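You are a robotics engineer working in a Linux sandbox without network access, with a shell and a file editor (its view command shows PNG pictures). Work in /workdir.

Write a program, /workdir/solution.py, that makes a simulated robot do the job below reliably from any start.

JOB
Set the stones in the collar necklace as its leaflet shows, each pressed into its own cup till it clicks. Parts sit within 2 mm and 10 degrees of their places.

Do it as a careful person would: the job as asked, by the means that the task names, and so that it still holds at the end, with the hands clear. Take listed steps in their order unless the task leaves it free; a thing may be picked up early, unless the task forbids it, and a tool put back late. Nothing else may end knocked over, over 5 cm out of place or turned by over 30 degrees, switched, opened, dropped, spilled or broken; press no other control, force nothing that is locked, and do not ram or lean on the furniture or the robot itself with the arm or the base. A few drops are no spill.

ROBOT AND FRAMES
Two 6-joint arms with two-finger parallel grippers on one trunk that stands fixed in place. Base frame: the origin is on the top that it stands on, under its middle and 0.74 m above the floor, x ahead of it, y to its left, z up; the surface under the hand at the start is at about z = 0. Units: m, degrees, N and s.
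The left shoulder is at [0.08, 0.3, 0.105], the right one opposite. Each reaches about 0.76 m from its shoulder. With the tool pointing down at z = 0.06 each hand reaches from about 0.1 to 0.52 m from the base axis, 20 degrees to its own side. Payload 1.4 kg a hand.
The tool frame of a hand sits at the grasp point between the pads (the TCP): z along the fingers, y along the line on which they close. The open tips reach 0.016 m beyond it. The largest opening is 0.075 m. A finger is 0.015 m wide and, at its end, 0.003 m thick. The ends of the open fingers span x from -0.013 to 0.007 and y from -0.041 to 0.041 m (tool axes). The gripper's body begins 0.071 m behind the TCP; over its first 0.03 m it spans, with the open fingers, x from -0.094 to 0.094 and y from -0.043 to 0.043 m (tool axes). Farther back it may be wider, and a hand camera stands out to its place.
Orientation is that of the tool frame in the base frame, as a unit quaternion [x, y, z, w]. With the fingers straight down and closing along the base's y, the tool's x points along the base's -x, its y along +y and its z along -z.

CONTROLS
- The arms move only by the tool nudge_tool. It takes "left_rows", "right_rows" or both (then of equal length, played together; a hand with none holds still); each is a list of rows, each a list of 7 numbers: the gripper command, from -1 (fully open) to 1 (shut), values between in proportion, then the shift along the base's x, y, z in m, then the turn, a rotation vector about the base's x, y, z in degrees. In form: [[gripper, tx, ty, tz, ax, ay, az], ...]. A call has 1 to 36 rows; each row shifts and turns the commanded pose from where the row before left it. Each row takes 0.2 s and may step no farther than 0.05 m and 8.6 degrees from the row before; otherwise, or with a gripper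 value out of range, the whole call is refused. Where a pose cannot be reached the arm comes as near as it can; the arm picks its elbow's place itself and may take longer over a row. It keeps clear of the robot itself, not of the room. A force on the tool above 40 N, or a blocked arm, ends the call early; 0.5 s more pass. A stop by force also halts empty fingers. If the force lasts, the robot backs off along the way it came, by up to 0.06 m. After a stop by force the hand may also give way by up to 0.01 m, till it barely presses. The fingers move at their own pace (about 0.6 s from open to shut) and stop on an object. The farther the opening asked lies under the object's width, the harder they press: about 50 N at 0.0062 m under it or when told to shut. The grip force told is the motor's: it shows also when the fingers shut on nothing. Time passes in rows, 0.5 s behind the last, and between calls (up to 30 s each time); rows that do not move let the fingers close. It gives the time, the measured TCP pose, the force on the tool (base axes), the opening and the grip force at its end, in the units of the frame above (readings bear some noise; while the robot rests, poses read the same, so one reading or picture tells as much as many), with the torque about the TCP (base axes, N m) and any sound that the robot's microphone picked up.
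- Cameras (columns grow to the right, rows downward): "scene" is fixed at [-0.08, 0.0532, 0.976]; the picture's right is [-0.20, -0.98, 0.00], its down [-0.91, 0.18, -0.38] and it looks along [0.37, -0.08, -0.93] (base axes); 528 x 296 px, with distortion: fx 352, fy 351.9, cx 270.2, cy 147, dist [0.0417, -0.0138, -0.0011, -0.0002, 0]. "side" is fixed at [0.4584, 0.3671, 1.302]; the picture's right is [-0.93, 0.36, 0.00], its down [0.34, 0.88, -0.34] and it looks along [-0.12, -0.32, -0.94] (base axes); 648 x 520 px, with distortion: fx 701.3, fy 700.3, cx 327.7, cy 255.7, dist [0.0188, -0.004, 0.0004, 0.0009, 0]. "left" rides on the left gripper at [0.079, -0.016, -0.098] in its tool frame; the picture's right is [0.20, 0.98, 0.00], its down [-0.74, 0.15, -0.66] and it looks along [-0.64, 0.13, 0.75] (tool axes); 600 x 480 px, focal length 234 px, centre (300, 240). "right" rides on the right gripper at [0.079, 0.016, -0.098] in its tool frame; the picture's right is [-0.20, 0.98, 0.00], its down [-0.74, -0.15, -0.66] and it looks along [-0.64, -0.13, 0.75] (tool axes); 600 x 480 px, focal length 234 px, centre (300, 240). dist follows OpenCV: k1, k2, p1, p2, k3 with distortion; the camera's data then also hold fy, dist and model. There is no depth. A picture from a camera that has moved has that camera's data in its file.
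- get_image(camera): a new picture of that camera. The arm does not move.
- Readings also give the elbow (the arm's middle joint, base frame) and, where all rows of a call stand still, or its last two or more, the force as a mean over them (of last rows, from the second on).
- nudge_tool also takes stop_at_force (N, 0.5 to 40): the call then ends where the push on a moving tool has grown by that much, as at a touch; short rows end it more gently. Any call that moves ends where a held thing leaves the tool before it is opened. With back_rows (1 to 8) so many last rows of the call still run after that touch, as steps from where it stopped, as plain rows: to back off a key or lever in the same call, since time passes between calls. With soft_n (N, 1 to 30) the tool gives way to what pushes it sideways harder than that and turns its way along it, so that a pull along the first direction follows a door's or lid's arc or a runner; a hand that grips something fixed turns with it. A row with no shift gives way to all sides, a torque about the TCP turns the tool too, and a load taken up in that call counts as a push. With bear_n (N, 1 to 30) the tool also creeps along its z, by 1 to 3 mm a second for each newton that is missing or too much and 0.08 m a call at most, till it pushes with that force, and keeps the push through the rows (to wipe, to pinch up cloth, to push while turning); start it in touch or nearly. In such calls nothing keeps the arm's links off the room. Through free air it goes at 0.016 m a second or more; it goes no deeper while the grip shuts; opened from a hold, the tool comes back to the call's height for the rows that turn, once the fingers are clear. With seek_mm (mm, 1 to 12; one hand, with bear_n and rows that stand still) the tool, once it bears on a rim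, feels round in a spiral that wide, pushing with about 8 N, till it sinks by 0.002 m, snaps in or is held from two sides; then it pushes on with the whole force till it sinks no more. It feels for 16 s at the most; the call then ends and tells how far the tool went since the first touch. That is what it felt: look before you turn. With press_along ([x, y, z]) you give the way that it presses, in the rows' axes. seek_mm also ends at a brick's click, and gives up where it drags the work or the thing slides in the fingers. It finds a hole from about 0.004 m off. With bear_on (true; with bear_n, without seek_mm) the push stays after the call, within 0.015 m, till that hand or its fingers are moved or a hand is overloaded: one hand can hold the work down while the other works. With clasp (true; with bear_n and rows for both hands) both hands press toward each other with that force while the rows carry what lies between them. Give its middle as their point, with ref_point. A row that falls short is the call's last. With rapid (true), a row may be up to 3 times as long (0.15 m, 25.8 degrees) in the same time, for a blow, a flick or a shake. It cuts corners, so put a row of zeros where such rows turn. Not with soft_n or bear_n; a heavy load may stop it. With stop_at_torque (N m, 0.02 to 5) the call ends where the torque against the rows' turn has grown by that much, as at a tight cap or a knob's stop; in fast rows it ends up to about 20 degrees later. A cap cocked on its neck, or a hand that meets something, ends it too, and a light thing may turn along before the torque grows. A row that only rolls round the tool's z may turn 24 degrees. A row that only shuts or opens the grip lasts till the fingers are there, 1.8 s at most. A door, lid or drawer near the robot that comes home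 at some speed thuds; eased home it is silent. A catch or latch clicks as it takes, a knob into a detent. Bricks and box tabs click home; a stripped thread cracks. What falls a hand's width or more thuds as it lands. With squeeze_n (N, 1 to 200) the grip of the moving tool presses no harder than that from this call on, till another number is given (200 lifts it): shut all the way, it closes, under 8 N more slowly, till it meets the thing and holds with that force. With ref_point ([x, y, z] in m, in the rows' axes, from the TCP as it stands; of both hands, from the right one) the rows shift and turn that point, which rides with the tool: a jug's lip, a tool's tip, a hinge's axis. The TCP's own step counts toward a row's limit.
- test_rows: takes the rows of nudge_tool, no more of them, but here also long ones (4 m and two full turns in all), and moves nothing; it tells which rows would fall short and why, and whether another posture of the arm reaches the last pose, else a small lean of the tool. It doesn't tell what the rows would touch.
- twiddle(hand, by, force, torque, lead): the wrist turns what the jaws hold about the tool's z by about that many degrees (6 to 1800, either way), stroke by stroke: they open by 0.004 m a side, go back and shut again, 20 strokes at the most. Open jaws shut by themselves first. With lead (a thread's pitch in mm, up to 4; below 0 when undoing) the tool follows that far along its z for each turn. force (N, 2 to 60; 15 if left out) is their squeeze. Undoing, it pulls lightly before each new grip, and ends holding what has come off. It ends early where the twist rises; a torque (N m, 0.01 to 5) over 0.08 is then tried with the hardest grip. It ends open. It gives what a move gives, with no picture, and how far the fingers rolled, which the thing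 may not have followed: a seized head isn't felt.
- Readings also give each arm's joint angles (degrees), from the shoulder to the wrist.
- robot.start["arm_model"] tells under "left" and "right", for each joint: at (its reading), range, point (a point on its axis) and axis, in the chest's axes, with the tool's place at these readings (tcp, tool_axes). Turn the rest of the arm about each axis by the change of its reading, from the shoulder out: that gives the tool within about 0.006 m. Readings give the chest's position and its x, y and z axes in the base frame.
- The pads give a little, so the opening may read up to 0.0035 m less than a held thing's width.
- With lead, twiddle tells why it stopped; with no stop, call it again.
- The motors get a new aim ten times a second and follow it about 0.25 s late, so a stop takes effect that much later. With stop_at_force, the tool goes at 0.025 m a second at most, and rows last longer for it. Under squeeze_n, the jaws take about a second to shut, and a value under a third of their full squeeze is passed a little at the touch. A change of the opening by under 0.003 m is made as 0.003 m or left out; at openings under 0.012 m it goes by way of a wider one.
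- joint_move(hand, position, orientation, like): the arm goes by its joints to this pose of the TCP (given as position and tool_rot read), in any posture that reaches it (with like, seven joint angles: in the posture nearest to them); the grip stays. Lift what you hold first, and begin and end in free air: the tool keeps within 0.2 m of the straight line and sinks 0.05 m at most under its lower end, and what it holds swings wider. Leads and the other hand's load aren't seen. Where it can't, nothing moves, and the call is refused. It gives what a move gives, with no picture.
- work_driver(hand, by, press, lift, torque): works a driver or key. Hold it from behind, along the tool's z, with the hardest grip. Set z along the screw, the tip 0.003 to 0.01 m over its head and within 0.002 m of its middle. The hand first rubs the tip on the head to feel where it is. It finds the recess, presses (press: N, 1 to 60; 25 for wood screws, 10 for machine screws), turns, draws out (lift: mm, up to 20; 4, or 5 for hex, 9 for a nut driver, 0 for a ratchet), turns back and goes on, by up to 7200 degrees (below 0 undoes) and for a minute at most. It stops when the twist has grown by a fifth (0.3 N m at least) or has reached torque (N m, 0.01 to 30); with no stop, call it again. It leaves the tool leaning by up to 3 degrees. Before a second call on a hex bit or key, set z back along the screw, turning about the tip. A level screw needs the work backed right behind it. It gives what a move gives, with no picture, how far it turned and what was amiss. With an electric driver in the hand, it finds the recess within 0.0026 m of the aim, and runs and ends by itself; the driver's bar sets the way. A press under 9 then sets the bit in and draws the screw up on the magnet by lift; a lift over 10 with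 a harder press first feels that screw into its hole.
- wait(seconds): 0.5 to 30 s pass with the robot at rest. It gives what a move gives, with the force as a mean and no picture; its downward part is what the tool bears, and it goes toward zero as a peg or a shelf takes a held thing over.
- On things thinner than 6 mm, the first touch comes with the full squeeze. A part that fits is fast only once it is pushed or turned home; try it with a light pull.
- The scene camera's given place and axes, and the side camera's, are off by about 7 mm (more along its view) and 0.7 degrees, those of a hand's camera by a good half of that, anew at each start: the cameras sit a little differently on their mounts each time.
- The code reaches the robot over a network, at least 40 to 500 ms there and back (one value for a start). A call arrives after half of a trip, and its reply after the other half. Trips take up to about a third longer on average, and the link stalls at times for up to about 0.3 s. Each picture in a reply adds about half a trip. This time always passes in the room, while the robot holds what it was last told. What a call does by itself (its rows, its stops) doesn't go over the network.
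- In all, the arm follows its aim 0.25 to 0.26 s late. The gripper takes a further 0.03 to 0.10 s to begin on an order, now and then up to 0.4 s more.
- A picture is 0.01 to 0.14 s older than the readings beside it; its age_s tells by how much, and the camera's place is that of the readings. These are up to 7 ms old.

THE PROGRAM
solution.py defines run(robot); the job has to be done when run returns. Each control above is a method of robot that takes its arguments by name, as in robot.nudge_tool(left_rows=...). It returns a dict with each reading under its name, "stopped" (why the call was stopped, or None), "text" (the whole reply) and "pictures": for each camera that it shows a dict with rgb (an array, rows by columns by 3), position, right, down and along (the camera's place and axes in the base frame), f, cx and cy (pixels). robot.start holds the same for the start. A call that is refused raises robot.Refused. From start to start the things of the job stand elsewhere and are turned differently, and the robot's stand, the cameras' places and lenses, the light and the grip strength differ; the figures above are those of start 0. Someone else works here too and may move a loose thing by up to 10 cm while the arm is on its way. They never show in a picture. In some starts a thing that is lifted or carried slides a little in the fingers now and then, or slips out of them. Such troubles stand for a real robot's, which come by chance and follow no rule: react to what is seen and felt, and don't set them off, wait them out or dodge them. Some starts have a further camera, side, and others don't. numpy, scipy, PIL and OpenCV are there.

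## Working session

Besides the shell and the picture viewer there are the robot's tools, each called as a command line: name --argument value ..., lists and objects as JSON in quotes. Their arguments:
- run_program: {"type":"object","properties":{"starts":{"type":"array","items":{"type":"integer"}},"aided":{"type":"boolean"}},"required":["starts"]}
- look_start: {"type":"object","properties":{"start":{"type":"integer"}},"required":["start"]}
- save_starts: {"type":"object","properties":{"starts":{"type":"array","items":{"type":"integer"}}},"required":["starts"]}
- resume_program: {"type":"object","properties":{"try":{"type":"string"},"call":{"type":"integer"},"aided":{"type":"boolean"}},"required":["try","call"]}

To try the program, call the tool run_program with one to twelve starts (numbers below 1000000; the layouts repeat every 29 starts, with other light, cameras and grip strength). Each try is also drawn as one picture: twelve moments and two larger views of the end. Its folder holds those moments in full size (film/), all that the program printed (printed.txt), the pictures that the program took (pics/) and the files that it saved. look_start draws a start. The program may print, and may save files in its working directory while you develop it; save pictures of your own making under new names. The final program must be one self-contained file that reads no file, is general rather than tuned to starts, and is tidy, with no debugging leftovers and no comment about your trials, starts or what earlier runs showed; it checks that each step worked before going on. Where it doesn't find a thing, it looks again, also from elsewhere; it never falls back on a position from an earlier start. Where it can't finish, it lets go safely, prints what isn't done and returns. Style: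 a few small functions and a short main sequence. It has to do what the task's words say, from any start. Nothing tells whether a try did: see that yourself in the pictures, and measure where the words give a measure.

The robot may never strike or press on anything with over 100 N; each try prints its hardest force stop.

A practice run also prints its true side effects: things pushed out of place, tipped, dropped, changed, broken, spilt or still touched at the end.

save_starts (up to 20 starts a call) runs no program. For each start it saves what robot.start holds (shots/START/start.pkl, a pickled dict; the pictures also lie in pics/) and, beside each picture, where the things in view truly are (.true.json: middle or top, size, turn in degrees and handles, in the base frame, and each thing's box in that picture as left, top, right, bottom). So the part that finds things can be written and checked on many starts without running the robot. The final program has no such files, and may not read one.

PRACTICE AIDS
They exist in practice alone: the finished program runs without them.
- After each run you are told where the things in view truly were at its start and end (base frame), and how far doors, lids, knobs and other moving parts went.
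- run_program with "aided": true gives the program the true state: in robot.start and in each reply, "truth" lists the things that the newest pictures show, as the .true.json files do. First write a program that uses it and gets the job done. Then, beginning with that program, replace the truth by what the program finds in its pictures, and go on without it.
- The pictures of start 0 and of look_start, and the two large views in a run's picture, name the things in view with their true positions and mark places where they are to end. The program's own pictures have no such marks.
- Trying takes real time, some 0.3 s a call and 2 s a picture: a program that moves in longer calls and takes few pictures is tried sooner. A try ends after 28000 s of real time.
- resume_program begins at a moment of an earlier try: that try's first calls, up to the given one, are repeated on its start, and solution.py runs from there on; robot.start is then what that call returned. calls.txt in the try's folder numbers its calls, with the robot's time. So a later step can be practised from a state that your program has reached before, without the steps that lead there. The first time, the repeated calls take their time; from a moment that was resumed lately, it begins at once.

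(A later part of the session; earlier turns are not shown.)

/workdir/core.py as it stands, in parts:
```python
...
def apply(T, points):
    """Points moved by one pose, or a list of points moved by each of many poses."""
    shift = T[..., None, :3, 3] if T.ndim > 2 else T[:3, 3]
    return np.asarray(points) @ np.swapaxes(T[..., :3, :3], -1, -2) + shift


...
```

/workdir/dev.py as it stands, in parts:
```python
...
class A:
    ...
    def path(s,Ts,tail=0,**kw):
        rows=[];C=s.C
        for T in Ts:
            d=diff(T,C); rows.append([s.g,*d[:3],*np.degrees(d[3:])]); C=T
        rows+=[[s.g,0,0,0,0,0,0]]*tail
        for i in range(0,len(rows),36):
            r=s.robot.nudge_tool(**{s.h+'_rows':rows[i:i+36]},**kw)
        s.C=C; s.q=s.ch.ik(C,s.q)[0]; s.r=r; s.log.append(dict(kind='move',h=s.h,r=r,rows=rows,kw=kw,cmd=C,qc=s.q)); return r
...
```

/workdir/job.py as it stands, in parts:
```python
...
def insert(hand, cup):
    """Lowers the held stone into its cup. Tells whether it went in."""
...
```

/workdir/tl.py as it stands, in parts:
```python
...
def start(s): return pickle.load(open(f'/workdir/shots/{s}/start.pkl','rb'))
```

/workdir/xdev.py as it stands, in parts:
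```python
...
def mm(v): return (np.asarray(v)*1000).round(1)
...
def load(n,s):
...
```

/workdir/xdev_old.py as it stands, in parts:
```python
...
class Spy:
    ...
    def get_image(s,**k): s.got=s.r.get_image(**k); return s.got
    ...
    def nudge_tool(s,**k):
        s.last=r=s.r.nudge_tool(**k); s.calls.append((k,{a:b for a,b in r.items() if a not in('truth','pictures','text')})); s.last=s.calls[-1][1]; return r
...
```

```bash
cd /workdir && grep -n "STOPPED\|REFUSED" runs/017_start*/log.txt | cut -c1-260 | head -70
```

```text
runs/017_start31/log.txt:46:   217 #121        STOPPED stopped (left hand): the force on the tool passed its limit at 53 N (the readings are from after the stop); the commanded pose is now the measured one
runs/017_start31/log.txt:626:  2394 #1277     STOPPED stopped in row 30 (left hand): the arm was blocked (arm near the robot's body); the commanded pose is now the measured one
runs/017_start33/log.txt:199:   808 #444        STOPPED stopped in row 6 (left hand): the force on the tool passed its limit at 69 N (the readings are from after the stop); the commanded pose is now the measured one
runs/017_start36/log.txt:306:  1130 #568        STOPPED stopped in row 9 (right hand): the force on the tool passed its limit at 68 N (the readings are from after the stop); the commanded pose is now the measured one
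runs/017_start36/log.txt:598:  2331 #1245   STOPPED stopped in row 10 (right hand): the arm was blocked; the commanded pose is now the measured one
runs/017_start36/log.txt:600:  2375 #1275     STOPPED stopped in row 4 (right hand): the arm was blocked; the commanded pose is now the measured one
runs/017_start36/log.txt:601:  2378 #1278     STOPPED stopped in row 4 (right hand): the arm was blocked; the commanded pose is now the measured one
runs/017_start36/log.txt:602:  2380 #1281     STOPPED stopped in row 5 (right hand): the arm was blocked; the commanded pose is now the measured one
runs/017_start36/log.txt:603:  2382 #1284     STOPPED stopped in row 3 (right hand): the arm was blocked; the commanded pose is now the measured one
runs/017_start36/log.txt:604:  2382 #1285     REFUSED joint_move it found no way there; nothing moved
runs/017_start36/log.txt:605:  2383 #1287     STOPPED stopped in row 3 (right hand): the arm was blocked; the commanded pose is now the measured one
runs/017_start36/log.txt:606:  2383 #1288     REFUSED joint_move it found no way there; nothing moved
runs/017_start36/log.txt:607:  2385 #1290     STOPPED stopped in row 4 (right hand): the arm was blocked; the commanded pose is now the measured one
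runs/017_start36/log.txt:608:  2385 #1291     REFUSED joint_move it found no way there; nothing moved
runs/017_start36/log.txt:609:  2386 #1293     STOPPED stopped in row 3 (right hand): the arm was blocked; the commanded pose is now the measured one
runs/017_start36/log.txt:610:  2386 #1294     REFUSED joint_move it found no way there; nothing moved
runs/017_start36/log.txt:611:  2387 #1296     STOPPED stopped in row 4 (right hand): the arm was blocked; the commanded pose is now the measured one
runs/017_start36/log.txt:612:  2387 #1297     REFUSED joint_move it found no way there; nothing moved
runs/017_start36/log.txt:613:  2389 #1299     STOPPED stopped in row 3 (right hand): the arm was blocked (forearm on something outside); the commanded pose is now the measured one
runs/017_start36/log.txt:614:  2389 #1300     REFUSED joint_move it found no way there; nothing moved
runs/017_start41/log.txt:117:   448 #237        STOPPED stopped in row 6 (right hand): the force on the tool passed its limit at 88 N (the readings are from after the stop); the commanded pose is now the measured one
runs/017_start41/log.txt:894:  3626 #1897     STOPPED stopped in row 22 (right hand): the arm was blocked; the commanded pose is now the measured one
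runs/017_start57/log.txt:186:   631 #339      STOPPED stopped in row 19 (right hand): the arm was blocked (arm near the robot's body); the commanded pose is now the measured one
```

```bash
cd /workdir && sed -n 590,602p runs/017_start36/log.txt | cut -c1-240; echo; sed -n 620,628p runs/017_start31/log.txt | cut -c1-240; echo; sed -n 888,896p runs/017_start41/log.txt | cut -c1-240; echo;  sed -n 180,188p runs/017_start57/log.txt | cut -c1-240; ls runs/019_start31; cat runs/019_start31/printed.txt | cut -c1-250 | head -40; head -c 1500 runs/017_start36/calls.txt
```

```text
  2322 #1234     oracle no (row 24: the arm would meet the robot's body; short by 0.017 m and 2.0
  2322 #1235     oracle no (row 27: the arm would meet the robot's body; short by 0.018 m and 2.0
  2322 #1236     oracle no (row 31: the arm would meet the robot's body; short by 0.019 m and 2.0
  2322 #1237     oracle no (row 36: the arm would meet the robot's body; short by 0.018 m and 2.0
  2328 #1243     fit_stone: [(451, 0), (452, 0), (453, 0), (454, 0), (455, 0)] score 0.29 lead 0.00 match 0.00 white [-265.1 -380.3    8.2] tilt 108 yaw -176 | true[127. 228.  10.] tilt 0 yaw -73
  2328 #1243   inspect: right False
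  2328 #1243 advance: False
  2328 #1243 survey 
  2331 #1245   STOPPED stopped in row 10 (right hand): the arm was blocked; the commanded pose is now the measured one
  2347 #1255   calibrate: left [296, 282, 347, 343]
  2375 #1275     STOPPED stopped in row 4 (right hand): the arm was blocked; the commanded pose is now the measured one
  2378 #1278     STOPPED stopped in row 4 (right hand): the arm was blocked; the commanded pose is now the measured one
  2380 #1281     STOPPED stopped in row 5 (right hand): the arm was blocked; the commanded pose is now the measured one

  2381 #1271       bear 8 [4.48, -2.23, 7.34] [0.3982, 0.0603, 0.0453]
  2384 #1272       HEARD snap
  2384 #1272       bear 15 [2.87, -0.25, 13.84] [0.3974, 0.0601, 0.0436]
  2386 #1274   seat: True SET
  2386 #1274 advance: True
  2386 #1274 advance ======== white [ 34.  -72.8] 0 from white [-344.8  404.     7.7]
  2394 #1277     STOPPED stopped in row 30 (left hand): the arm was blocked (arm near the robot's body); the commanded pose is now the measured one
  2395 #1279     oracle no (row 2: the arm would meet the robot's body; short by 0.007 m and 7.0 
  2395 #1280     oracle no (row 5: the arm would meet the robot's body; short by 0.003 m and 3.0 

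            white [-289.1 -425.5    8.5] tilt 12 yaw -94 | true[184. 290.  10.] tilt 0 yaw 64
  3610 #1890 advance ======== white [ 34.  -72.8] 0 from white [-289.1 -425.4    8.1]
  3621 #1892     oracle no (row 31: the arm would meet the robot's body; short by 0.012 m and 1.0
  3621 #1893     oracle no (row 36: the arm would meet the robot's body; short by 0.011 m and 1.0
  3621 #1894     oracle no (row 33: the arm would meet the robot's body; short by 0.026 m and 3.0
  3621 #1895     oracle no (row 36: the arm would meet the robot's body; short by 0.026 m and 3.0
  3626 #1897     STOPPED stopped in row 22 (right hand): the arm was blocked; the commanded pose is now the measured one
  3627 #1899     oracle no (row 15: the arm would meet the robot's body; short by 0.027 m and 5.0
  3627 #1900     oracle no (row 18: the arm would meet the robot's body; short by 0.028 m and 5.0

   621 #333        bear 8 [3.83, 2.12, 7.36] [0.3524, -0.0559, 0.042]
   624 #334        HEARD snap
   624 #334        bear 15 [3.31, 0.69, 14.71] [0.352, -0.056, 0.0402]
   626 #336    seat: True SET
   626 #336  advance: True
   626 #336  advance ======== white [ 34.  -72.8] 0 from white [-185.2 -196.1    7.7]
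   631 #339      STOPPED stopped in row 19 (right hand): the arm was blocked (arm near the robot's body); the commanded pose is now the measured one
   634 #344      oracle no (row 29: the arm would meet the robot's body; short by 0.003 m and 0.0
   634 #345      oracle no (row 34: the arm would meet the robot's body; short by 0.026 m and 4.0
calls.txt
film
film.png
pics
printed.txt
solution.py
start None None None [0.3436, -0.0122, 0.0344] 0.0142 [0.345, -0.02, 0.022] 2 [0.014, 0.03] None
6 None None [2.2, -3.56, 7.65] [0.3439, -0.0124, 0.0338] 0.0142 [0.345, -0.02, 0.022] 2 [0.014, 0.029] None
10 None None [1.86, -3.79, 11.15] [0.3442, -0.0125, 0.033] 0.0142 [0.345, -0.02, 0.022] 2 [0.014, 0.029] None
14 snap None [0.76, -3.11, 14.57] [0.3435, -0.0124, 0.0314] 0.0142 [0.345, -0.02, 0.021] 1 [0.013, 0.028] None
1 0.9 s test_rows
2 3.7 s nudge_tool
3 3.8 s test_rows
4 7.8 s nudge_tool
5 9.4 s nudge_tool
6 9.5 s get_image
7 11.2 s nudge_tool
8 11.3 s get_image
9 11.4 s test_rows
10 13.7 s nudge_tool
11 13.8 s get_image
12 17.1 s nudge_tool
13 17.2 s get_image
14 21.9 s nudge_tool
15 22.0 s get_image
16 24.5 s nudge_tool
17 24.6 s get_image
18 28.3 s nudge_tool
19 28.4 s get_image
20 30.8 s nudge_tool
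21 30.9 s get_image
22 33.4 s nudge_tool
23 33.5 s get_image
24 35.8 s nudge_tool
25 35.9 s get_image
26 38.2 s nudge_tool
27 38.3 s get_image
28 38.5 s test_rows
29 44.4 s nudge_tool
30 44.5 s get_image
31 47.0 s nudge_tool
32 47.1 s get_image
33 47.3 s test_rows
34 49.5 s nudge_tool
35 49.6 s get_image
36 49.8 s test_rows
37 53.6 s nudge_tool
38 53.7 s test_rows
39 58.7 s nudge_tool
40 60.5 s nudge_tool
41 60.6 s get_image
42 62.5 s nudge_tool
43 62.6 s get_image
44 62.8 s test_rows
45 65.2 s nudge_tool
46 65.3 s get_image
47 68.8 s nudge_tool
48 68.9 s get_image
49 73.7 s nudge_tool
50 73.7 s get_image
51 76.3 s nudge_tool
52 76.5 s get_image
53 80.1 s nudge_tool
54 80.1 s get_image
55 82.5 s nudge_tool
56 82.6 s get_image
57 85.3 s nudge_tool
58 85.4 s get_image
59 87.7 s nudge_tool
60 87.8 s get_image
61 90.1 s nudge_tool
62 90.2 s get_image
63 90.4 s test_rows
64 96.2 s nudge_tool
65 96.3 s get_image
66 98.8 s nudge_tool
67 98.9 s get_image
68 99.1 s test_rows
69 101.5 s nudge_tool
70 101.8 s get_image
71 116.1 s joint_move
72 116.2 s test_rows
73 119.7 s nudge_tool
74 119.8 s get_i
```

```bash
cd /workdir && cat > tmp/b1.py <<'E'
import sys; sys.path.insert(0,'/workdir')
from xdev import *
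for s,lo,hi in ((36,1200,1330),(41,1880,1930),(57,330,360),(31,1265,1300)):
    V,E=load(17,s)
    print('==',s)
    for e in V.values():
        if lo<=e['call']<=hi:
            print(e['id'],e['call'],e['side'],'q',np.degrees(e['q']).round(),'aim-q',np.degrees(e['aim']-e['q']).round(),'tcp base',mm(apply(e['board'],e['tool'][:3,3])).round())
E
python tmp/b1.py; python -c "
import pickle,numpy as np
s=pickle.load(open('shots/0/start.pkl','rb'));print(s['arm_model']['right'])"
```

```text
== 36
441 1200 right q [ 52.  21.  90.  54.  70. -50.] aim-q [ 0. -1.  1. -1. -1. -0.] tcp base [285.  24.  76.]
442 1202 right q [57. 21. 83. 58. 86. -8.] aim-q [ 0.  0. -0. -0.  0.  1.] tcp base [273.  25. 100.]
443 1204 right q [ 66.  10. 108.  68. 118. -65.] aim-q [ 1. -1.  1. -0.  0. -0.] tcp base [ 272. -101.   98.]
444 1206 right q [ 48.  23.  88.  65. 108. -88.] aim-q [-0.  0. -0. -0. -0. -0.] tcp base [380. -77.  92.]
445 1208 right q [ 33.  38.  63.  80. 105. -65.] aim-q [-0.  1. -0.  0. -1.  1.] tcp base [ 444. -145.   94.]
446 1210 right q [ 37.  19.  96.  76. 111. -52.] aim-q [ 1. -1.  1. -0.  0.  0.] tcp base [ 343. -206.   98.]
447 1212 right q [ 12.   6. 109.  72. 114. -61.] aim-q [-0. -1.  1. -0.  0. -0.] tcp base [ 315. -350.  109.]
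448 1215 right q [-3. 17. 97. 74. 65. 71.] aim-q [-0.  1. -0.  0. -0.  0.] tcp base [ 356. -210.  111.]
449 1217 right q [ 24.  16. 101.  70.  64.  75.] aim-q [ 0. -1.  1. -0. -0.  0.] tcp base [281. -81.  99.]
450 1220 right q [ 47.   2. 113.  66.  70.  82.] aim-q [ 0. -0.  1. -1.  0.  0.] tcp base [163. -50. 101.]
451 1227 right q [-132.  -24.  139.   66.   89.   41.] aim-q [ 0.  1.  0. -1. -0.  0.] tcp base [   8. -403.   60.]
452 1230 right q [-141.    2.  129.   74.   90.    8.] aim-q [ 0.  1.  1.  0.  0. -0.] tcp base [ -18. -370.   60.]
453 1233 right q [-142.    1.  131.   73.   81.   27.] aim-q [ 0. -0.  0. -1. -2.  1.] tcp base [   6. -400.   58.]
454 1240 right q [-132.  -24.  139.   66.   89.   40.] aim-q [ 0. -0.  0. -0.  0.  1.] tcp base [   7. -405.   60.]
455 1243 right q [-130.    4.  127.   74.   85.   18.] aim-q [ 0.  1. -0. -0. -0. -0.] tcp base [   7. -404.   60.]
456 1249 left q [ 48.   9. 100.  63.  87. -11.] aim-q [ 0. -1.  0. -0.  0. -0.] tcp base [268.  73.  97.]
457 1251 left q [ 43.  15.  97.  60. 101.  51.] aim-q [-0.  0. -0. -0.  1.  1.] tcp base [312.  60.  78.]
458 1253 left q [ 44.  15.  99.  57.  67. -63.] aim-q [ 0. -1.  1. -0. -1. -0.] tcp base [300.  33.  73.]
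459 1255 left q [ 49.  15.  94.  59.  83. -20.] aim-q [ 0. -1.  0.  0.  1.  0.] tcp base [289.  30.  92.]
460 1257 left q [ 64.  16.  98.  75. 109. -65.] aim-q [ 0. -0.  1.  0.  1. -1.] tcp base [275.  75. 101.]
461 1259 left q [ 27.  25.  86.  72. 104. -87.] aim-q [-0. -0.  0. -1. -1. -1.] tcp base [432. 206.  90.]
462 1261 left q [ 39.   9. 110.  70. 113. -75.] aim-q [ 0. -2.  1. -0.  1.  0.] tcp base [334. 216.  97.]
463 1263 left q [ 17.  12. 103.  76. 113. -66.] aim-q [-1. -0.  0.  0. -0. -0.] tcp base [350. 316. 109.]
464 1266 left q [ -7.   9. 108.  72.  63.  73.] aim-q [-0. -1.  0.  0. -0.  0.] tcp base [339. 222. 106.]
465 1268 left q [ 23.   9. 110.  65.  62.  83.] aim-q [ 0. -1.  1.  0. -0.  0.] tcp base [281.  81.  99.]
466 1271 left q [ 41.  15. 102.  78.  69.  53.] aim-q [ 1. -0.  0.  1.  1. -0.] tcp base [193.  61.  98.]
471 1313 right q [ 59.  16.  92.  61.  88. -10.] aim-q [-0.  1. -1.  0. -0.  0.] tcp base [241.  -0.  99.]
472 1315 right q [46. 27. 81. 65. 99. 52.] aim-q [-0.  1. -1.  1.  0.  0.] tcp base [316. -15.  78.]
473 1317 right q [ 51.  20.  91.  59.  66. -69.] aim-q [ 0. -1.  1. -0. -1. -1.] tcp base [272.  12.  75.]
474 1319 right q [ 59.  25.  78.  61.  84. -20.] aim-q [ 0.  1. -1.  1.  0.  0.] tcp base [265.  42. 100.]
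475 1321 right q [ 71.  22.  93.  79. 111. -47.] aim-q [ 0. -0.  0.  0.  0. -1.] tcp base [235. -58.  95.]
476 1323 right q [ 46.  33.  71.  76. 102. -71.] aim-q [ 0.  1. -1.  0. -0. -1.] tcp base [387. -62.  94.]
477 1325 right q [ 22.  31.  77.  75. 106. -67.] aim-q [ 0. -1.  1. -0.  1.  0.] tcp base [ 436. -229.   87.]
478 1327 right q [ 45.   8. 111.  68. 117. -65.] aim-q [ 1. -1.  1. -0.  1.  0.] tcp base [ 315. -198.   98.]
479 1329 right q [ 11.   8. 106.  73. 113. -59.] aim-q [ 0.  1. -1.  1. -1.  1.] tcp base [ 326. -342.  111.]
== 41
705 1882 right q [ 25.   9. 107.  80. 112. -53.] aim-q [-0.  1. -1.  1.  0.  0.] tcp base [ 307. -288.  107.]
706 1885 right q [-16.  11. 102.  77.  68.  66.] aim-q [-0.  0. -1. -0. -1.  1.] tcp base [ 343. -281.  108.]
707 1887 right q [ 23.   4. 113.  64.  65.  90.] aim-q [ 0. -0.  0. -0. -1.  0.] tcp base [276. -89.  98.]
708 1890 right q [ 34.  -8. 126.  68.  64.  80.] aim-q [ 0.  0. -0.  0. -1. -0.] tcp base [165. -94.  99.]
709 1906 left q [ 42.  17.  90.  66.  88. -17.] aim-q [ 1. -0.  0. -1.  0. -0.] tcp base [320.  76.  96.]
710 1908 left q [ 38.  24.  86.  63. 102.  47.] aim-q [ 0.  0. -1.  0.  1.  1.] tcp base [366.  62.  74.]
711 1910 left q [ 38.  24.  86.  64.  68. -68.] aim-q [ 0. -1.  1. -0. -1. -1.] tcp base [357.  36.  74.]
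712 1912 left q [ 43.  23.  83.  63.  84. -25.] aim-q [ 1. -1. -0. -0.  1.  0.] tcp base [343.  36.  87.]
713 1914 left q [ 67.  21.  95.  82. 114. -51.] aim-q [ 1. -1.  1.  1.  1. -1.] tcp base [254.  86.  93.]
714 1916 left q [ 58.  34.  73.  76. 111. -86.] aim-q [-0.  0. -0.  0. -1. -1.] tcp base [365.   6.  90.]
715 1918 left q [ 33.  36.  69.  81. 111. -74.] aim-q [-0. -1.  1. -0. -0. -0.] tcp base [448. 165.  89.]
716 1920 left q [ 51.  13. 106.  78. 117. -59.] aim-q [ 1. -2.  1. -0.  0.  1.] tcp base [299. 177.  96.]
717 1922 left q [ 14.  15. 101.  82. 116. -54.] aim-q [-0. -1.  0.  0. -1. -0.] tcp base [328. 340. 109.]
718 1925 left q [ -1.  13. 102.  78.  72.  64.] aim-q [-0. -1.  0.  0. -0.  0.] tcp base [330. 213. 105.]
719 1927 left q [22. 21. 93. 83. 72. 52.] aim-q [ 1.  0. -1.  1.  1. -1.] tcp base [292. 116.  99.]
720 1930 left q [ 49.   8. 110.  75.  69.  64.] aim-q [ 1. -1. -0.  0. -0.  1.] tcp base [145.  54.  97.]
== 57
113 330 right q [33. 28. 88. 69. 91. 96.] aim-q [ 0.  0. -0. -0. -0.  0.] tcp base [356. -44.  48.]
114 332 right q [33. 28. 88. 69. 91. 96.] aim-q [ 0.  0. -0. -0.  0.  0.] tcp base [358. -44.  46.]
115 343 right q [-62.  -2. 136.  76.  75.  33.] aim-q [-0.  1.  0.  1. -1. -0.] tcp base [ 166. -355.   53.]
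116 352 right q [ 18.   6. 128.  80.  93.  -2.] aim-q [ 1.  1.  0.  0.  0. -0.] tcp base [ 168. -274.   53.]
117 355 right q [ 10. -19. 138.  70.  93. -36.] aim-q [-0.  0.  1. -0.  1. -0.] tcp base [ 189. -311.   55.]
== 31
478 1266 left q [ 28.  32.  82.  69.  87. 104.] aim-q [ 0.  0. -1.  0.  0.  0.] tcp base [405.  64.  42.]
479 1268 left q [ 28.  32.  82.  68.  87. 104.] aim-q [ 0.  0. -1.  1.  0.  0.] tcp base [407.  63.  40.]
480 1270 left q [ 28.  32.  81.  69.  87. 104.] aim-q [ 0.  0. -0.  0. -0.  0.] tcp base [407.  64.  41.]
{'at': [0.42, 25.46, 0.0, 73.65, 81.77, 89.61, 0.56], 'range': [[-148.0, 173.0], [-88.0, 118.0], [0.0, 0.0], [2.0, 175.0], [-88.0, 88.0], [2.0, 178.0], [-118.0, 118.0]], 'point': [[0.06, -0.3, -0.0409], [0.08, -0.2998, 0.0], [0.08, -0.2998, 0.0], [0.1935, -0.299, 0.2384], [0.4449, -0.2972, 0.2588], [0.4833, -0.2969, 0.1842], [0.4432, -0.297, 0.1496]], 'axis': [[0.0, 0.0, 1.0], [-0.0073, 1.0, 0.0], [0.0, 0.0, 0.0], [-0.0073, 1.0, 0.0], [-0.0073, 1.0, 0.0], [-0.9999, -0.0073, 0.0153], [-0.0154, 0.0068, -0.9999]], 'slides': [False, False, False, False, False, False, False], 'tcp': [0.3972, -0.296, 0.0192], 'tool_axes': [[-0.9999, 0.0025, 0.0154], [0.0026, 1.0, 0.0067], [-0.0154, 0.0068, -0.9999]]}
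```

View /workdir/runs/017_start36/film.png

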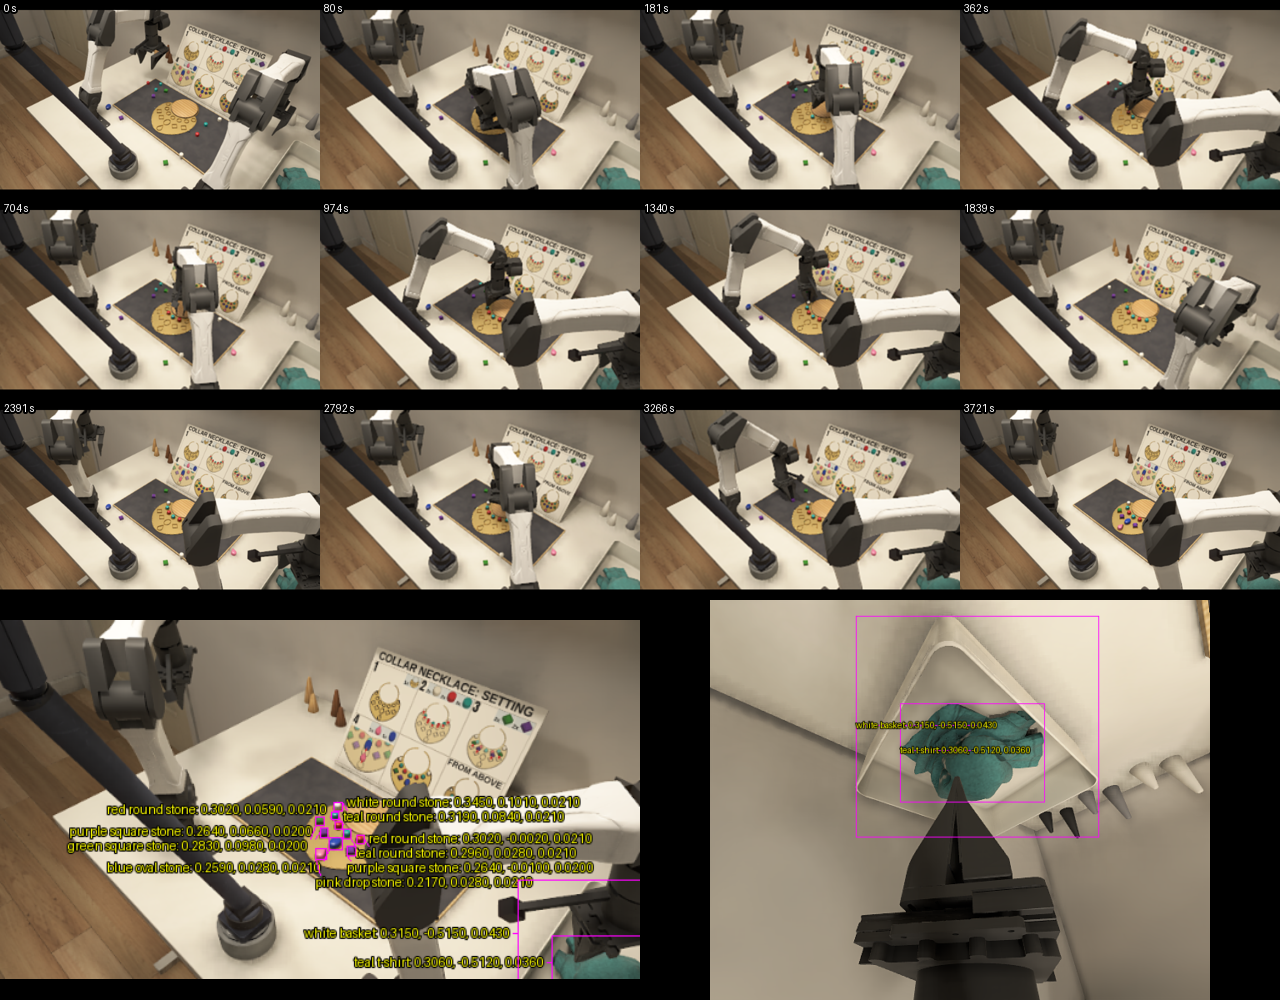

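```bash
cd /workdir && cat runs/019_start31/solution.py; tail -8 runs/019_start31/calls.txt; cat stub.py
```

```text
import numpy as np
def run(robot):
    def show(tag,r):
        g=robot.get_image(camera='left')
        t=min([t for t in g['truth'] if t['name'].startswith('teal r')],key=lambda t:abs(t['centre'][0]-.344)+abs(t['centre'][1]+.02))
        print(tag,r.get('heard'),r['stopped'],r.get('left_mean force'),r['left_position'],r['left_grip_width'],t['centre'],t['tilt'],t['foot_top_z'],g.get('heard'))
        return t
    Z=[1,0,0,0,0,0,0]
    show('start',robot.start)
    for f in (6,10,14,18,22,26,30):
        r=robot.nudge_tool(left_rows=[Z]*12,bear_n=f,press_along=[0,0,-1],bear_on=True); show(f,r)
        if r.get('heard'): break
100 174.4 s nudge_tool
101 174.5 s get_image
102 177.5 s nudge_tool
103 177.6 s get_image
104 180.6 s nudge_tool
105 180.7 s get_image
106 183.7 s nudge_tool
107 183.8 s get_image
import os; os.environ['OMP_NUM_THREADS']=os.environ['OPENBLAS_NUM_THREADS']='1'
import sys; sys.path.insert(0,'/workdir')
import xdev, job
def run(robot): xdev.harness(robot,job.run)
```

```bash
cd /workdir && cat > solution.py <<'E'
import numpy as np
def run(robot):
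    def show(tag,r,full=False):
        print(tag,r.get('heard'),r['stopped'],r.get('left_mean force'),r['left_wrist_force'],r['left_position'],r['left_grip_width'])
        if full: print(r['text'][:420])
    Z=[1,0,0,0,0,0,0]
    show('start',robot.start)
    for f in (10,16):
        r=robot.nudge_tool(left_rows=[Z]*12,bear_n=f,press_along=[0,0,-1]); show(f,r,f==16)
        show('wait',robot.wait(seconds=1.5))
    for k in range(4):
        show('up3',robot.nudge_tool(left_rows=[[1,0,0,0.003,0,0,0]]+[Z]*4))
    g=robot.get_image(camera='left')
    print([(t['name'],t['centre'],t['tilt']) for t in g['truth'] if 'collar' in t['name'] or t['name'].startswith('teal r')])
E
```

```text
(no output)
```

resume_program --try "017_start31" --call 100 --aided true

```text
start 31: the program ran to its end; ended at 191 s after 9 calls; force stops 0; side effects: collar stone is still touched; picture: runs/020_start31/film.png
truly, at the start (base frame, m): teal round stone middle [0.468, 0.099, 0.018], turned 94.0 degrees; teal round stone middle [0.461, 0.158, 0.018], turned -158.0 degrees; teal round stone middle [0.509, -0.128, 0.008], turned -19.0 degrees; red round stone middle [0.312, 0.285, 0.008], turned 3.0 degrees; red round stone middle [0.473, -0.14, 0.018], turned -38.0 degrees; white round stone middle [0.299, -0.261, 0.018], turned 123.0 degrees; white round stone middle [0.389, -0.155, 0.018], turned 49.0 degrees; purple square stone middle [0.381, 0.123, 0.017], turned -26.0 degrees; purple square stone middle [0.225, 0.184, 0.017], turned -153.0 degrees; green square stone middle [0.182, -0.114, 0.007], turned 37.0 degrees; green square stone middle [0.417, 0.175, 0.017], turned 155.0 degrees; blue oval stone middle [0.175, 0.174, 0.008], turned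 66.0 degrees; pink drop stone middle [0.195, -0.064, 0.007], turned 126.0 degrees; teal t-shirt middle [0.356, -0.562, 0.036], its own corners (two of the hem, then the upper outer ends) [[0.36, -0.641, 0.005], [0.352, -0.569, 0.005], [0.454, -0.513, 0.005], [0.279, -0.617, 0.005]], the middle of its top edge [0.379, -0.478, 0.009], 20% lying open; white basket middle [0.365, -0.565, 0.043], turned 0.0 degrees; short brown ring cone middle [0.675, 0.295, 0.028], turned -90.0 degrees
truly, at the end (base frame, m): teal round stone middle [0.345, -0.02, 0.021], turned -143.0 degrees; teal round stone middle [0.461, 0.158, 0.018], turned -158.0 degrees; teal round stone middle [0.509, -0.128, 0.008], turned -19.0 degrees; red round stone middle [0.312, 0.285, 0.008], turned 3.0 degrees; red round stone middle [0.473, -0.14, 0.018], turned -38.0 degrees; white round stone middle [0.299, -0.261, 0.018], turned 123.0 degrees; white round stone middle [0.389, -0.155, 0.018], turned 49.0 degrees; purple square stone middle [0.381, 0.123, 0.017], turned -26.0 degrees; purple square stone middle [0.225, 0.184, 0.017], turned -153.0 degrees; green square stone middle [0.182, -0.114, 0.007], turned 37.0 degrees; green square stone middle [0.417, 0.175, 0.017], turned 155.0 degrees; pink drop stone middle [0.195, -0.064, 0.007], turned 126.0 degrees; collar necklace middle [0.366, -0.02, 0.013], turned -90.0 degrees; black project board middle [0.36, -0.02, 0.01], turned -90.0 degrees; teal t-shirt middle [0.356, -0.562, 0.036], its own corners (two of the hem, then the upper outer ends) [[0.36, -0.641, 0.005], [0.352, -0.569, 0.005], [0.454, -0.513, 0.005], [0.279, -0.617, 0.005]], the middle of its top edge [0.379, -0.478, 0.009], 20% lying open; white basket middle [0.365, -0.565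, 0.043], turned 0.0 degrees
start None None None [-0.2, 0.4, 2.5] [0.3436, -0.0122, 0.0344] 0.0142
10 None None [1.83, -3.77, 9.66] [2.0, -3.5, 11.7] [0.344, -0.0122, 0.0332] 0.0142
wait None None [1.87, -3.89, 10.75] [2.2, -4.4, 11.1] [0.344, -0.0122, 0.0332] 0.0142
16 snap None [0.32, -3.21, 15.44] [-0.1, -2.3, 16.3] [0.3436, -0.0124, 0.0309] 0.0142
time_s: 182.5
left_position: [0.3436, -0.0124, 0.0309]
left_tool_rot: [0.973, 0.229, -0.012, 0.004]
left_wrist_force: [-0.1, -2.3, 16.3]
left_mean force: [0.32, -3.21, 15.44]
left_wrist_torque: [0.15, 0.17, -0.09]
left_grip_width: 0.0142
left_gripper_force: 57.1
left_joint angles: [53.1, 33.6, 0.0, 82.2, 64.3, 88.6, -100.5]
left_elbow: [0.16, 0.1668, 0.325]
right_position: [0.2101, -0.4514, 0.1959]
right_tool_rot: [0
wait None None [-0.03, -2.71, 16.04] [-0.3, -2.8, 15.9] [0.3437, -0.0124, 0.0309] 0.0142
up3 None None [-0.74, -1.87, 14.35] [-1.3, -1.5, 15.4] [0.3437, -0.0124, 0.0309] 0.0142
up3 None None [-1.09, -2.29, 13.22] [-1.3, -1.3, 13.5] [0.3439, -0.0123, 0.031] 0.0142
up3 None None [-3.7, 0.87, 10.51] [-3.7, 0.6, 9.8] [0.344, -0.0122, 0.0312] 0.0142
up3 None None [-4.15, 2.02, 9.5] [-4.2, 2.2, 9.6] [0.344, -0.0122, 0.0312] 0.0142
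[('teal round stone', [0.345, -0.02, 0.021], 1), ('teal round stone', [0.461, 0.158, 0.018], 0), ('teal round stone', [0.509, -0.128, 0.008], 0), ('collar necklace', [0.366, -0.02, 0.013], 0)]
```

```bash
cd /workdir && python tmp/sm.py 17 33,32,36,57,41,45,51,31 | cut -c1-1500
```

```text
== 33
SURVEY | #108 te t1(e50) R z15. b22 SET | #149 re t1(e50) L z12.9 b15 SET | #194 re t139(e50) t138(e50) R put | #228 re t89(e50) R put | #251 re t1(e50) R z12.8 b15 SET | #288 te t133(true0)(e70) t134(true0)(e66) L-lost | SURVEY | #357 te t1(e25) L z12.4 b15 SET | #397 te t3(e50) L z17.9 z14.5 b22 STOP b30 NOTSET | #447 te t6(e50) t3(e50) R z14.8 b15 SET | #487 wh t1(e50) R nohold noins put nohold | #508 wh t1(e50) R nohold noins put nohold | #529 wh t0(e49) R z15.5 b22 SET | #579 wh t175(true0)(e51) t1(e50) R nohold noins put nohold | #611 wh t0(e50) R nohold noins put nohold | #632 wh t0(e50) R nohold noins put nohold | #655 wh t0(e50) R nohold noins put nohold | #680 wh t0(e50) R nohold noins put nohold | SURVEY | #761 wh t1(e50) L nohold noins put nohold | #788 wh t0(e50) R nohold noins put nohold | #816 wh t1(e50) R nohold noins put nohold | #837 wh t1(e50) L moved nopick | SURVEY | #906 wh t1(e50) R z14.6 b15 SET | #946 pu t1(e50) R z12.7 b15 SET | #981 pu t4(e50) t2(e51) L z16.8 z14.2 b15 SET | #1035 gr t0(e49) L z15.4 b15 SET | #1068 gr t179(e50) R put | #1096 gr t91(e49) R put | #1117 gr t1(e49) R z14.5 b15 SET | #1150 pi t87(e50) t91(e49) R put | #1180 pi t2(e48) R z14.8 b15 SET | #1213 bl t1(e50) L z14.3 b22 SET
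== 32
SURVEY | #70 te t7 t5 R noins put | #100 te t1 L z15.3 b30 NOTSET | #146 te t21 t20 L put | #171 te t2 L z12.8 b15 SET | #214 re t2 R z17.4 z14.3 b30 NOTSET | #275 re t18(true0) t11 L put | #307 re t1 L z12.5 b15 SET | #344 re t136 L put | #364 re t88 R put | #386 re t2 R z12.7 b15 SET | #433 te t4 L z14.9 b15 SET | #481 te t8 L z15.2 b30 NOTSET | #521 te t12 t9 R z14.1 b22 SET | #564 wh t1 R z16.1 z16. b15 SET | #611 wh t0 R nohold noins put nohold | #634 wh t1 R nohold noins put nohold | #655 wh t1 R nohold noins put nohold | #676 wh t0 R nohold noins put nohold | #697 wh t1 R nohold noins put nohold | SURVEY | #775 wh t1 L moved nopick | SURVEY | #843 wh t0 R nohold noins put nohold | #869 wh t1 R nohold noins put nohold | #894 wh t1 L z15.1 b15 SET | #928 pu t1 L z12.4 b15 SET | #962 pu t0 L z14.7 b15 SET | #1001 gr t3 R z14.5 b15 SET | #1041 gr t1 L z14.9 b15 SET | #1075 pi t1 R z14.3 b15 SET | #1121 bl t29 t30 R put | #1162 bl t1 R z15.4 b30 NOTSET | #1202 bl t7 t8 L z15.9 b15 SET
== 36
SURVEY | #70 te t1 R z12.5 b15 SET | #104 re t4 R z13.8 b30 NOTSET | #144 re t15(true0) t15(true0) L put | #173 re t1 L z12.6 b22 SET | #206 re t3 t3 L z12.7 b30 NOTSET | #248 re t18(true0) t16(true0) R put | #276 re t2 R noins put | #299 re t2 L z14.5 b30 NOTSET | #341 re t16(true0) t17(true0) R put | SURVEY | #424 re t1 L z15.3 b15 SET | #462 te t1 L z14.6 b15 SET | #497 te t1 L z14.6 b15 SET | #534 wh t1 R z15. b22 STOP b30 NOTSET | #571 wh t178(true0)(e4) L put nohold | #593 wh t174 t176 L put nohold | #616 wh t93 L put | #637 wh t1 L z16.5 z16.8 z17.3 noins put | SURVEY | #734 wh t6 t7 R-lost | SURVEY | #803 wh t0 L z16.1 z16.8 z17.1 noins put | #863 wh t0 L nohold noins put nohold | #884 wh t5 t7 R-lost | SURVEY | #956 wh t0 L z15.2 b15 SET | #994 wh t109(true0)(e242) t113(true0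)(e241) R-lost | SURVEY | #1070 wh t4(e372) t91(true0)(e362) L-lost | SURVEY | #1149 wh t34(true0)(e148) t83(true0)(e147) R-lost | SURVEY | #1220 wh t51(true0)(e229) t108(true0)(e228) R-lost | SURVEY STOP STOP STOP STOP STOP STOP STOP STOP STOP STOP | #1337 wh t91(true0)(e172) t64(true0)(e164) R-lost | SURVEY | #1407 wh t18(true0)(e374) t1(e375) L-lost | SURVEY | #1488 wh t86(true0)(e136) t86(true0)(e136) L-lost | SURVEY | #1560 wh t111(true0)(e269) t30(true0)(e281) R-lost | SURVEY | #1631 wh t1 L nohold noins put nohold | #1660 wh t1 R nohold noins put nohold | SURVEY | #1744 wh t1 R z11.8 b15 SET | #1776 pu t0 L z16.6 noins put | #1811 pu t0 L z12.3 b15 SET | #1842 pu t1 L z14.2 b15 SET | #1905
== 57
SURVEY | #72 te t1 R z12.7 b30 NOTSET | #111 te t179(true0)(e3) t1 R z12.6 b15 SET | #146 re t2 R z15.4 b15 SET | #181 re t1 R z14.6 b30 SET | #219 te t0 L z15.5 b15 SET | #261 te t1 R z12.5 b15 SET | #301 wh t1 R z15.7 b15 SET | #336 wh STOP t88 R noplan L-lost | SURVEY | #416 wh t87 R noplan L-lost | SURVEY | #513 wh t72(true90)(e201) t73(true90)(e202) R-lost | SURVEY | #586 wh t89 R noplan L-lost | SURVEY | #675 wh t138(true90)(e201) t68(true90)(e200) R-lost | SURVEY | #747 wh t118(true90)(e164) t7(true90)(e164) R-lost | SURVEY | #824 wh t87 R noplan L-lost | SURVEY | #917 wh t157(true90)(e205) t155(true90)(e203) R-lost | SURVEY | #989 wh t1(true90)(e200) t85(e200) R-lost | SURVEY | #1062 wh t178(true90)(e163) t115(true90)(e162) R-lost | SURVEY | #1137 wh t49(true90)(e143) t111(true90)(e123) R-lost | SURVEY | #1279 wh t43(true90)(e127) t53(true90)(e129) R-lost | SURVEY | #1353 wh t145(true0)(e404) t1(e399) L-lost | SURVEY | #1450 wh t159(true90)(e140) t2(true90)(e140) R-lost | SURVEY | #1524 pu t1 L z12.5 b15 SET | #1563 pu t1 t1 R z12.3 b15 SET | #1611 gr t1 L z15.1 b15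 SET | #1649 gr t2 t3 R z12.3 b15 SET | #1696 pi t1 R z15.2 b15 SET | #1735 bl t147 t146 L put | #1767 bl t91 R put | #1789 bl t3 L z17.9 z14.6 b15 SET
== 41
SURVEY | #70 te t4 L z14.5 b30 NOTSET | #117 te t6 t6 L z12.8 b15 SET | #158 re t1 L z14.6 b15 SET | #190 re t3 t3 R z13. b30 STOP b30 NOTSET | #240 re t88 t87 R put | #265 re t2 R z13. b30 NOTSET | #305 re t16(true0) t15(true0) R put | #328 re t2 R z12.8 b30 NOTSET | SURVEY | #424 re t18(true0) t155(true0)(e3) R put | #447 re t82 R put | #468 re t3 R z15.2 b30 NOTSET | #506 re t16(true0)(e3) t173(true0)(e4) L put | #538 re t26(true90)(e39) t91(e15) R-lost | SURVEY | #610 re t89(e3) R put | #632 re t2 L z16.1 z16.8 noins put | #678 re t5(e3) L z13.2 b22 SET | #716 te t1 L z14.7 b30 NOTSET | #749 te t175(true0) t177(true0)(e3) L put | #778 te t93 t90 R put | #808 te t89 R put | #831 te t1 R noins put | SURVEY | #910 te t2(e3) L z13. b15 SET | #946 te t3(e3) R z14.7 b30 NOTSET | #989 te t7(e4) t8(e3) R noins put | #1018 te t4(e3) R z15.3 b15 SET | #1059 wh t1(e4) R nohold noins put nohold | #1080 wh t0(e3) L-lost | SURVEY | #1146 wh t1(e3) L-lost | SURVEY | #1213 wh t1(e3) L moved nopick | SURVEY | #1279 wh t1(e3) R noins put | SURVEY | #1358 wh t179(e3) t179(e3) L put | #1390 wh t64(true0)(e9) t74(true0)(e10) L put | #1419 wh t92(e3) L moved nopick | SURVEY | #1484 wh t86(e3) R moved nopick | SURVEY | #1551 wh t89(e3) L put nohold | SURVEY | #1635 wh t0(e4) L z14.1 b15 SET | #1674 wh t137(true0)(e287) t138(true0)(e287) R-lost | SURVEY | #1751 wh t0 R-lost | SURVEY | #1819 wh t133(true0)(e384) t90(true0)(e385) L-lost | SURVEY | #1890 wh STOP R-lost | SURVEY | #1959 wh t99(true0
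== 45
SURVEY | #70 te t2 R z12.8 b15 SET | #114 re t1 L z17.3 z14.3 b15 SET | #164 re t2 R z13.4 b22 SET | #211 te t1 L z12.8 b15 SET | #243 te t0 L z14. b15 SET | #276 wh t1 L z15. b15 SET | #313 wh t0 R z16.2 z16.9 z16.9 noins put | #376 wh t0 R z15.6 b30 NOTSET | #418 wh t179(true0)(e3) L moved nopick | SURVEY | #485 wh t178(true0)(e3) R put | #504 wh t94(e3) L put | SURVEY | #594 wh t1(e4) L z15.9 b15 SET | #630 pu t7(e4) R noins put | #663 pu t1(e4) L z12.9 b15 SET | #701 pu t0(e3) L z15.1 b15 SET | #738 gr t1(e3) L z13. b30 NOTSET | #772 gr t17(e4) L put | #793 gr t0(e4) L z15.5 b30 NOTSET | #831 gr t16(e4) L put | #853 gr t0(e4) L z14.6 b15 SET | #884 gr t3(e6) R z14. b15 SET | #920 pi t2(e3) R z14.2 b30 NOTSET | #968 pi t15(true0)(e6) t6(e5) L z14.6 b15 SET | #1010 bl t27(e5) t27(e5) L noplan t28(e4) R noplan | SURVEY | #1092 bl t27(e5) t27(e5) L nopick | SURVEY | #1185 bl t1(e5) L noplan t1 R noplan | SURVEY | #1269 bl t1(e5) L noplan t1 R noplan | SURVEY | #1352 bl t1(e5) L noplan t0 R noplan | SURVEY | #1436 bl t1 R noplan t2(e4) L noplan | SURVEY | #1514 bl t1(e5) L noplan t1 R noplan | SURVEY | #1597 bl t2(e5) L noplan t1 R noplan | SURVEY | #1680 bl t1 R noplan t2(e4) L noplan | SURVEY | #1758 bl t1(e5) L noplan t1 R noplan | SURVEY | #1841 bl t1(e5) L noplan t1 R noplan | SURVEY | #1924 bl t1 R noplan t2(e4) L noplan | SURVEY | #2003 bl t1(e5) L noplan t0 R noplan | SURVEY | #2087 bl t1(e5) L noplan t1 R noplan | SURVEY
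== 51
SURVEY | #70 te t1 L z15. b30 NOTSET | #115 te t11 t11 L put | #138 te t1 L z12.8 b30 NOTSET | #181 te t10 L z16.1 z13.9 b30 NOTSET | #235 te t177(true0)(e3) L nopick | SURVEY | #308 te t5 t5 R z13.2 b30 NOTSET | #349 te t8 L z15.2 b30 NOTSET | #396 te t6 L z15.3 b15 SET | #427 re t3 R z12.9 b30 NOTSET | #470 re t157(true22)(e3) t19 L put | #502 re t1 L z14.7 b30 NOTSET | #544 re t19(true0) t19(true0)(e3) L put | #571 re t10 t3 R z15.4 b30 NOTSET | SURVEY | #680 re t100(true63)(e3) t70 R put | #712 re t4 R z16.5 z16.9 z17.1 noins put | #763 re t3(e3) R z13.1 b30 NOTSET | #803 re t20(true0) t17(true0) R put | #828 re t3 R z16.2 z12.5 b22 SET | #878 re t90 L put | #906 re t88 t93(e3) L put | #940 re t3(e3) R z12.1 b30 NOTSET | #979 re t15(true0) t14(true0) R put | #1004 re t3 R z15.7 b15 SET | #1043 te t1 L z13. b30 NOTSET | #1078 te t23(e3) t22(e3) L put | #1101 te t1(e3) L z12.8 b30 NOTSET | #1147 te t9(e3) t2(e3) L z13.3 b30 NOTSET | #1191 te t12(e3) t179(true0)(e3) L put | SURVEY | #1275 te R-lost | SURVEY | #1334 te t141(e4) L put | #1358 te t92(e4) t95(e4) L put | #1383 te t88(true0)(e6) t174(true0)(e6) R noplan t1(e4) L z12.8 b15 SET | #1433 te t170(e3) t169(e3) R put | #1467 te t67(true90)(e11) t94(e10) R-lost | SURVEY | #1537 te t87(e4) t89(e5) R put | #1563 te t1(e3) R z10.1 b15 SET | #1602 wh t0(e3) R moved nopick | SURVEY | #1668 wh t0(e3) R noins put nohold | #1692 wh t1(e4) L moved nopick | SURVEY | #1757 wh t1(e4) L moved nopick | SURVEY | #1826 wh t1(e4) L moved
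== 31
SURVEY | #71 te t1 L z12.7 b30 STOP NOTSET | #122 te t8 t3 R z15.1 b30 NOTSET | #169 te t3 t3 R z14.6 b30 NOTSET | #209 te t2 R z12.9 b30 SET | #252 re t1 R z12.7 b15 SET | #285 re t92 L put | #312 re t1 L z13.1 b22 SET | #365 te t0 L z14.4 b15 SET | #404 te t4 R noins put | #434 te t2 R z15.3 b15 SET | #465 wh t1 R z15.3 b30 NOTSET | #515 wh t178(true0)(e3) L moved nopick | SURVEY | #582 wh t178(true0)(e3) L moved nopick | SURVEY | #650 wh t178(true0)(e3) L moved nopick | SURVEY | #717 wh t178(true0)(e3) L moved nopick | SURVEY | #786 wh t2 L moved nopick | SURVEY | #858 wh t1 R z29.2 z18.1 noins put | #906 wh t89 L put | #928 wh t2 R moved nopick | SURVEY | #1000 wh t1 L z29.4 z20.6 z18.2 noins put | SURVEY | #1108 wh t1 L z29.1 z21.4 z13.3 b30 NOTSET | #1179 wh t179(true0)(e3) R put | #1207 wh t95(e3) L put | #1232 wh t1 L z15.7 b15 SET | #1274 wh STOP t170(true90)(e391) t18(true90)(e391) L-lost | SURVEY | #1472 wh t90 L put nohold | #1497 wh t1 L noins put | #1518 wh t0 R-lost | SURVEY | #1590 wh t1 R-lost | SURVEY | #1659 wh t1 L noins put | #1684 wh t1 R-lost | SURVEY | #1756 wh t0 R-lost | SURVEY | #1824 wh t1 L noins put | #1849 wh t0 R-lost | SURVEY | #1922 wh L-lost | SURVEY | #1998 wh t2 L noins put | #2021 wh t1 R moved nopick | SURVEY | #2096 wh t98(true0)(e454) t94(true0)(e452) R-lost | SURVEY | #2170 pu t1 L z14.6 b15 SET | #2210 pu t1 t1 L z14.9 b22 SET | #2257 gr t1 L z14.3 b15 SET | #2290 gr t1 R z13.9 b15 SET | #2334 pi t88(e3) t89(e3) R put | #2362 pi t4(e
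```

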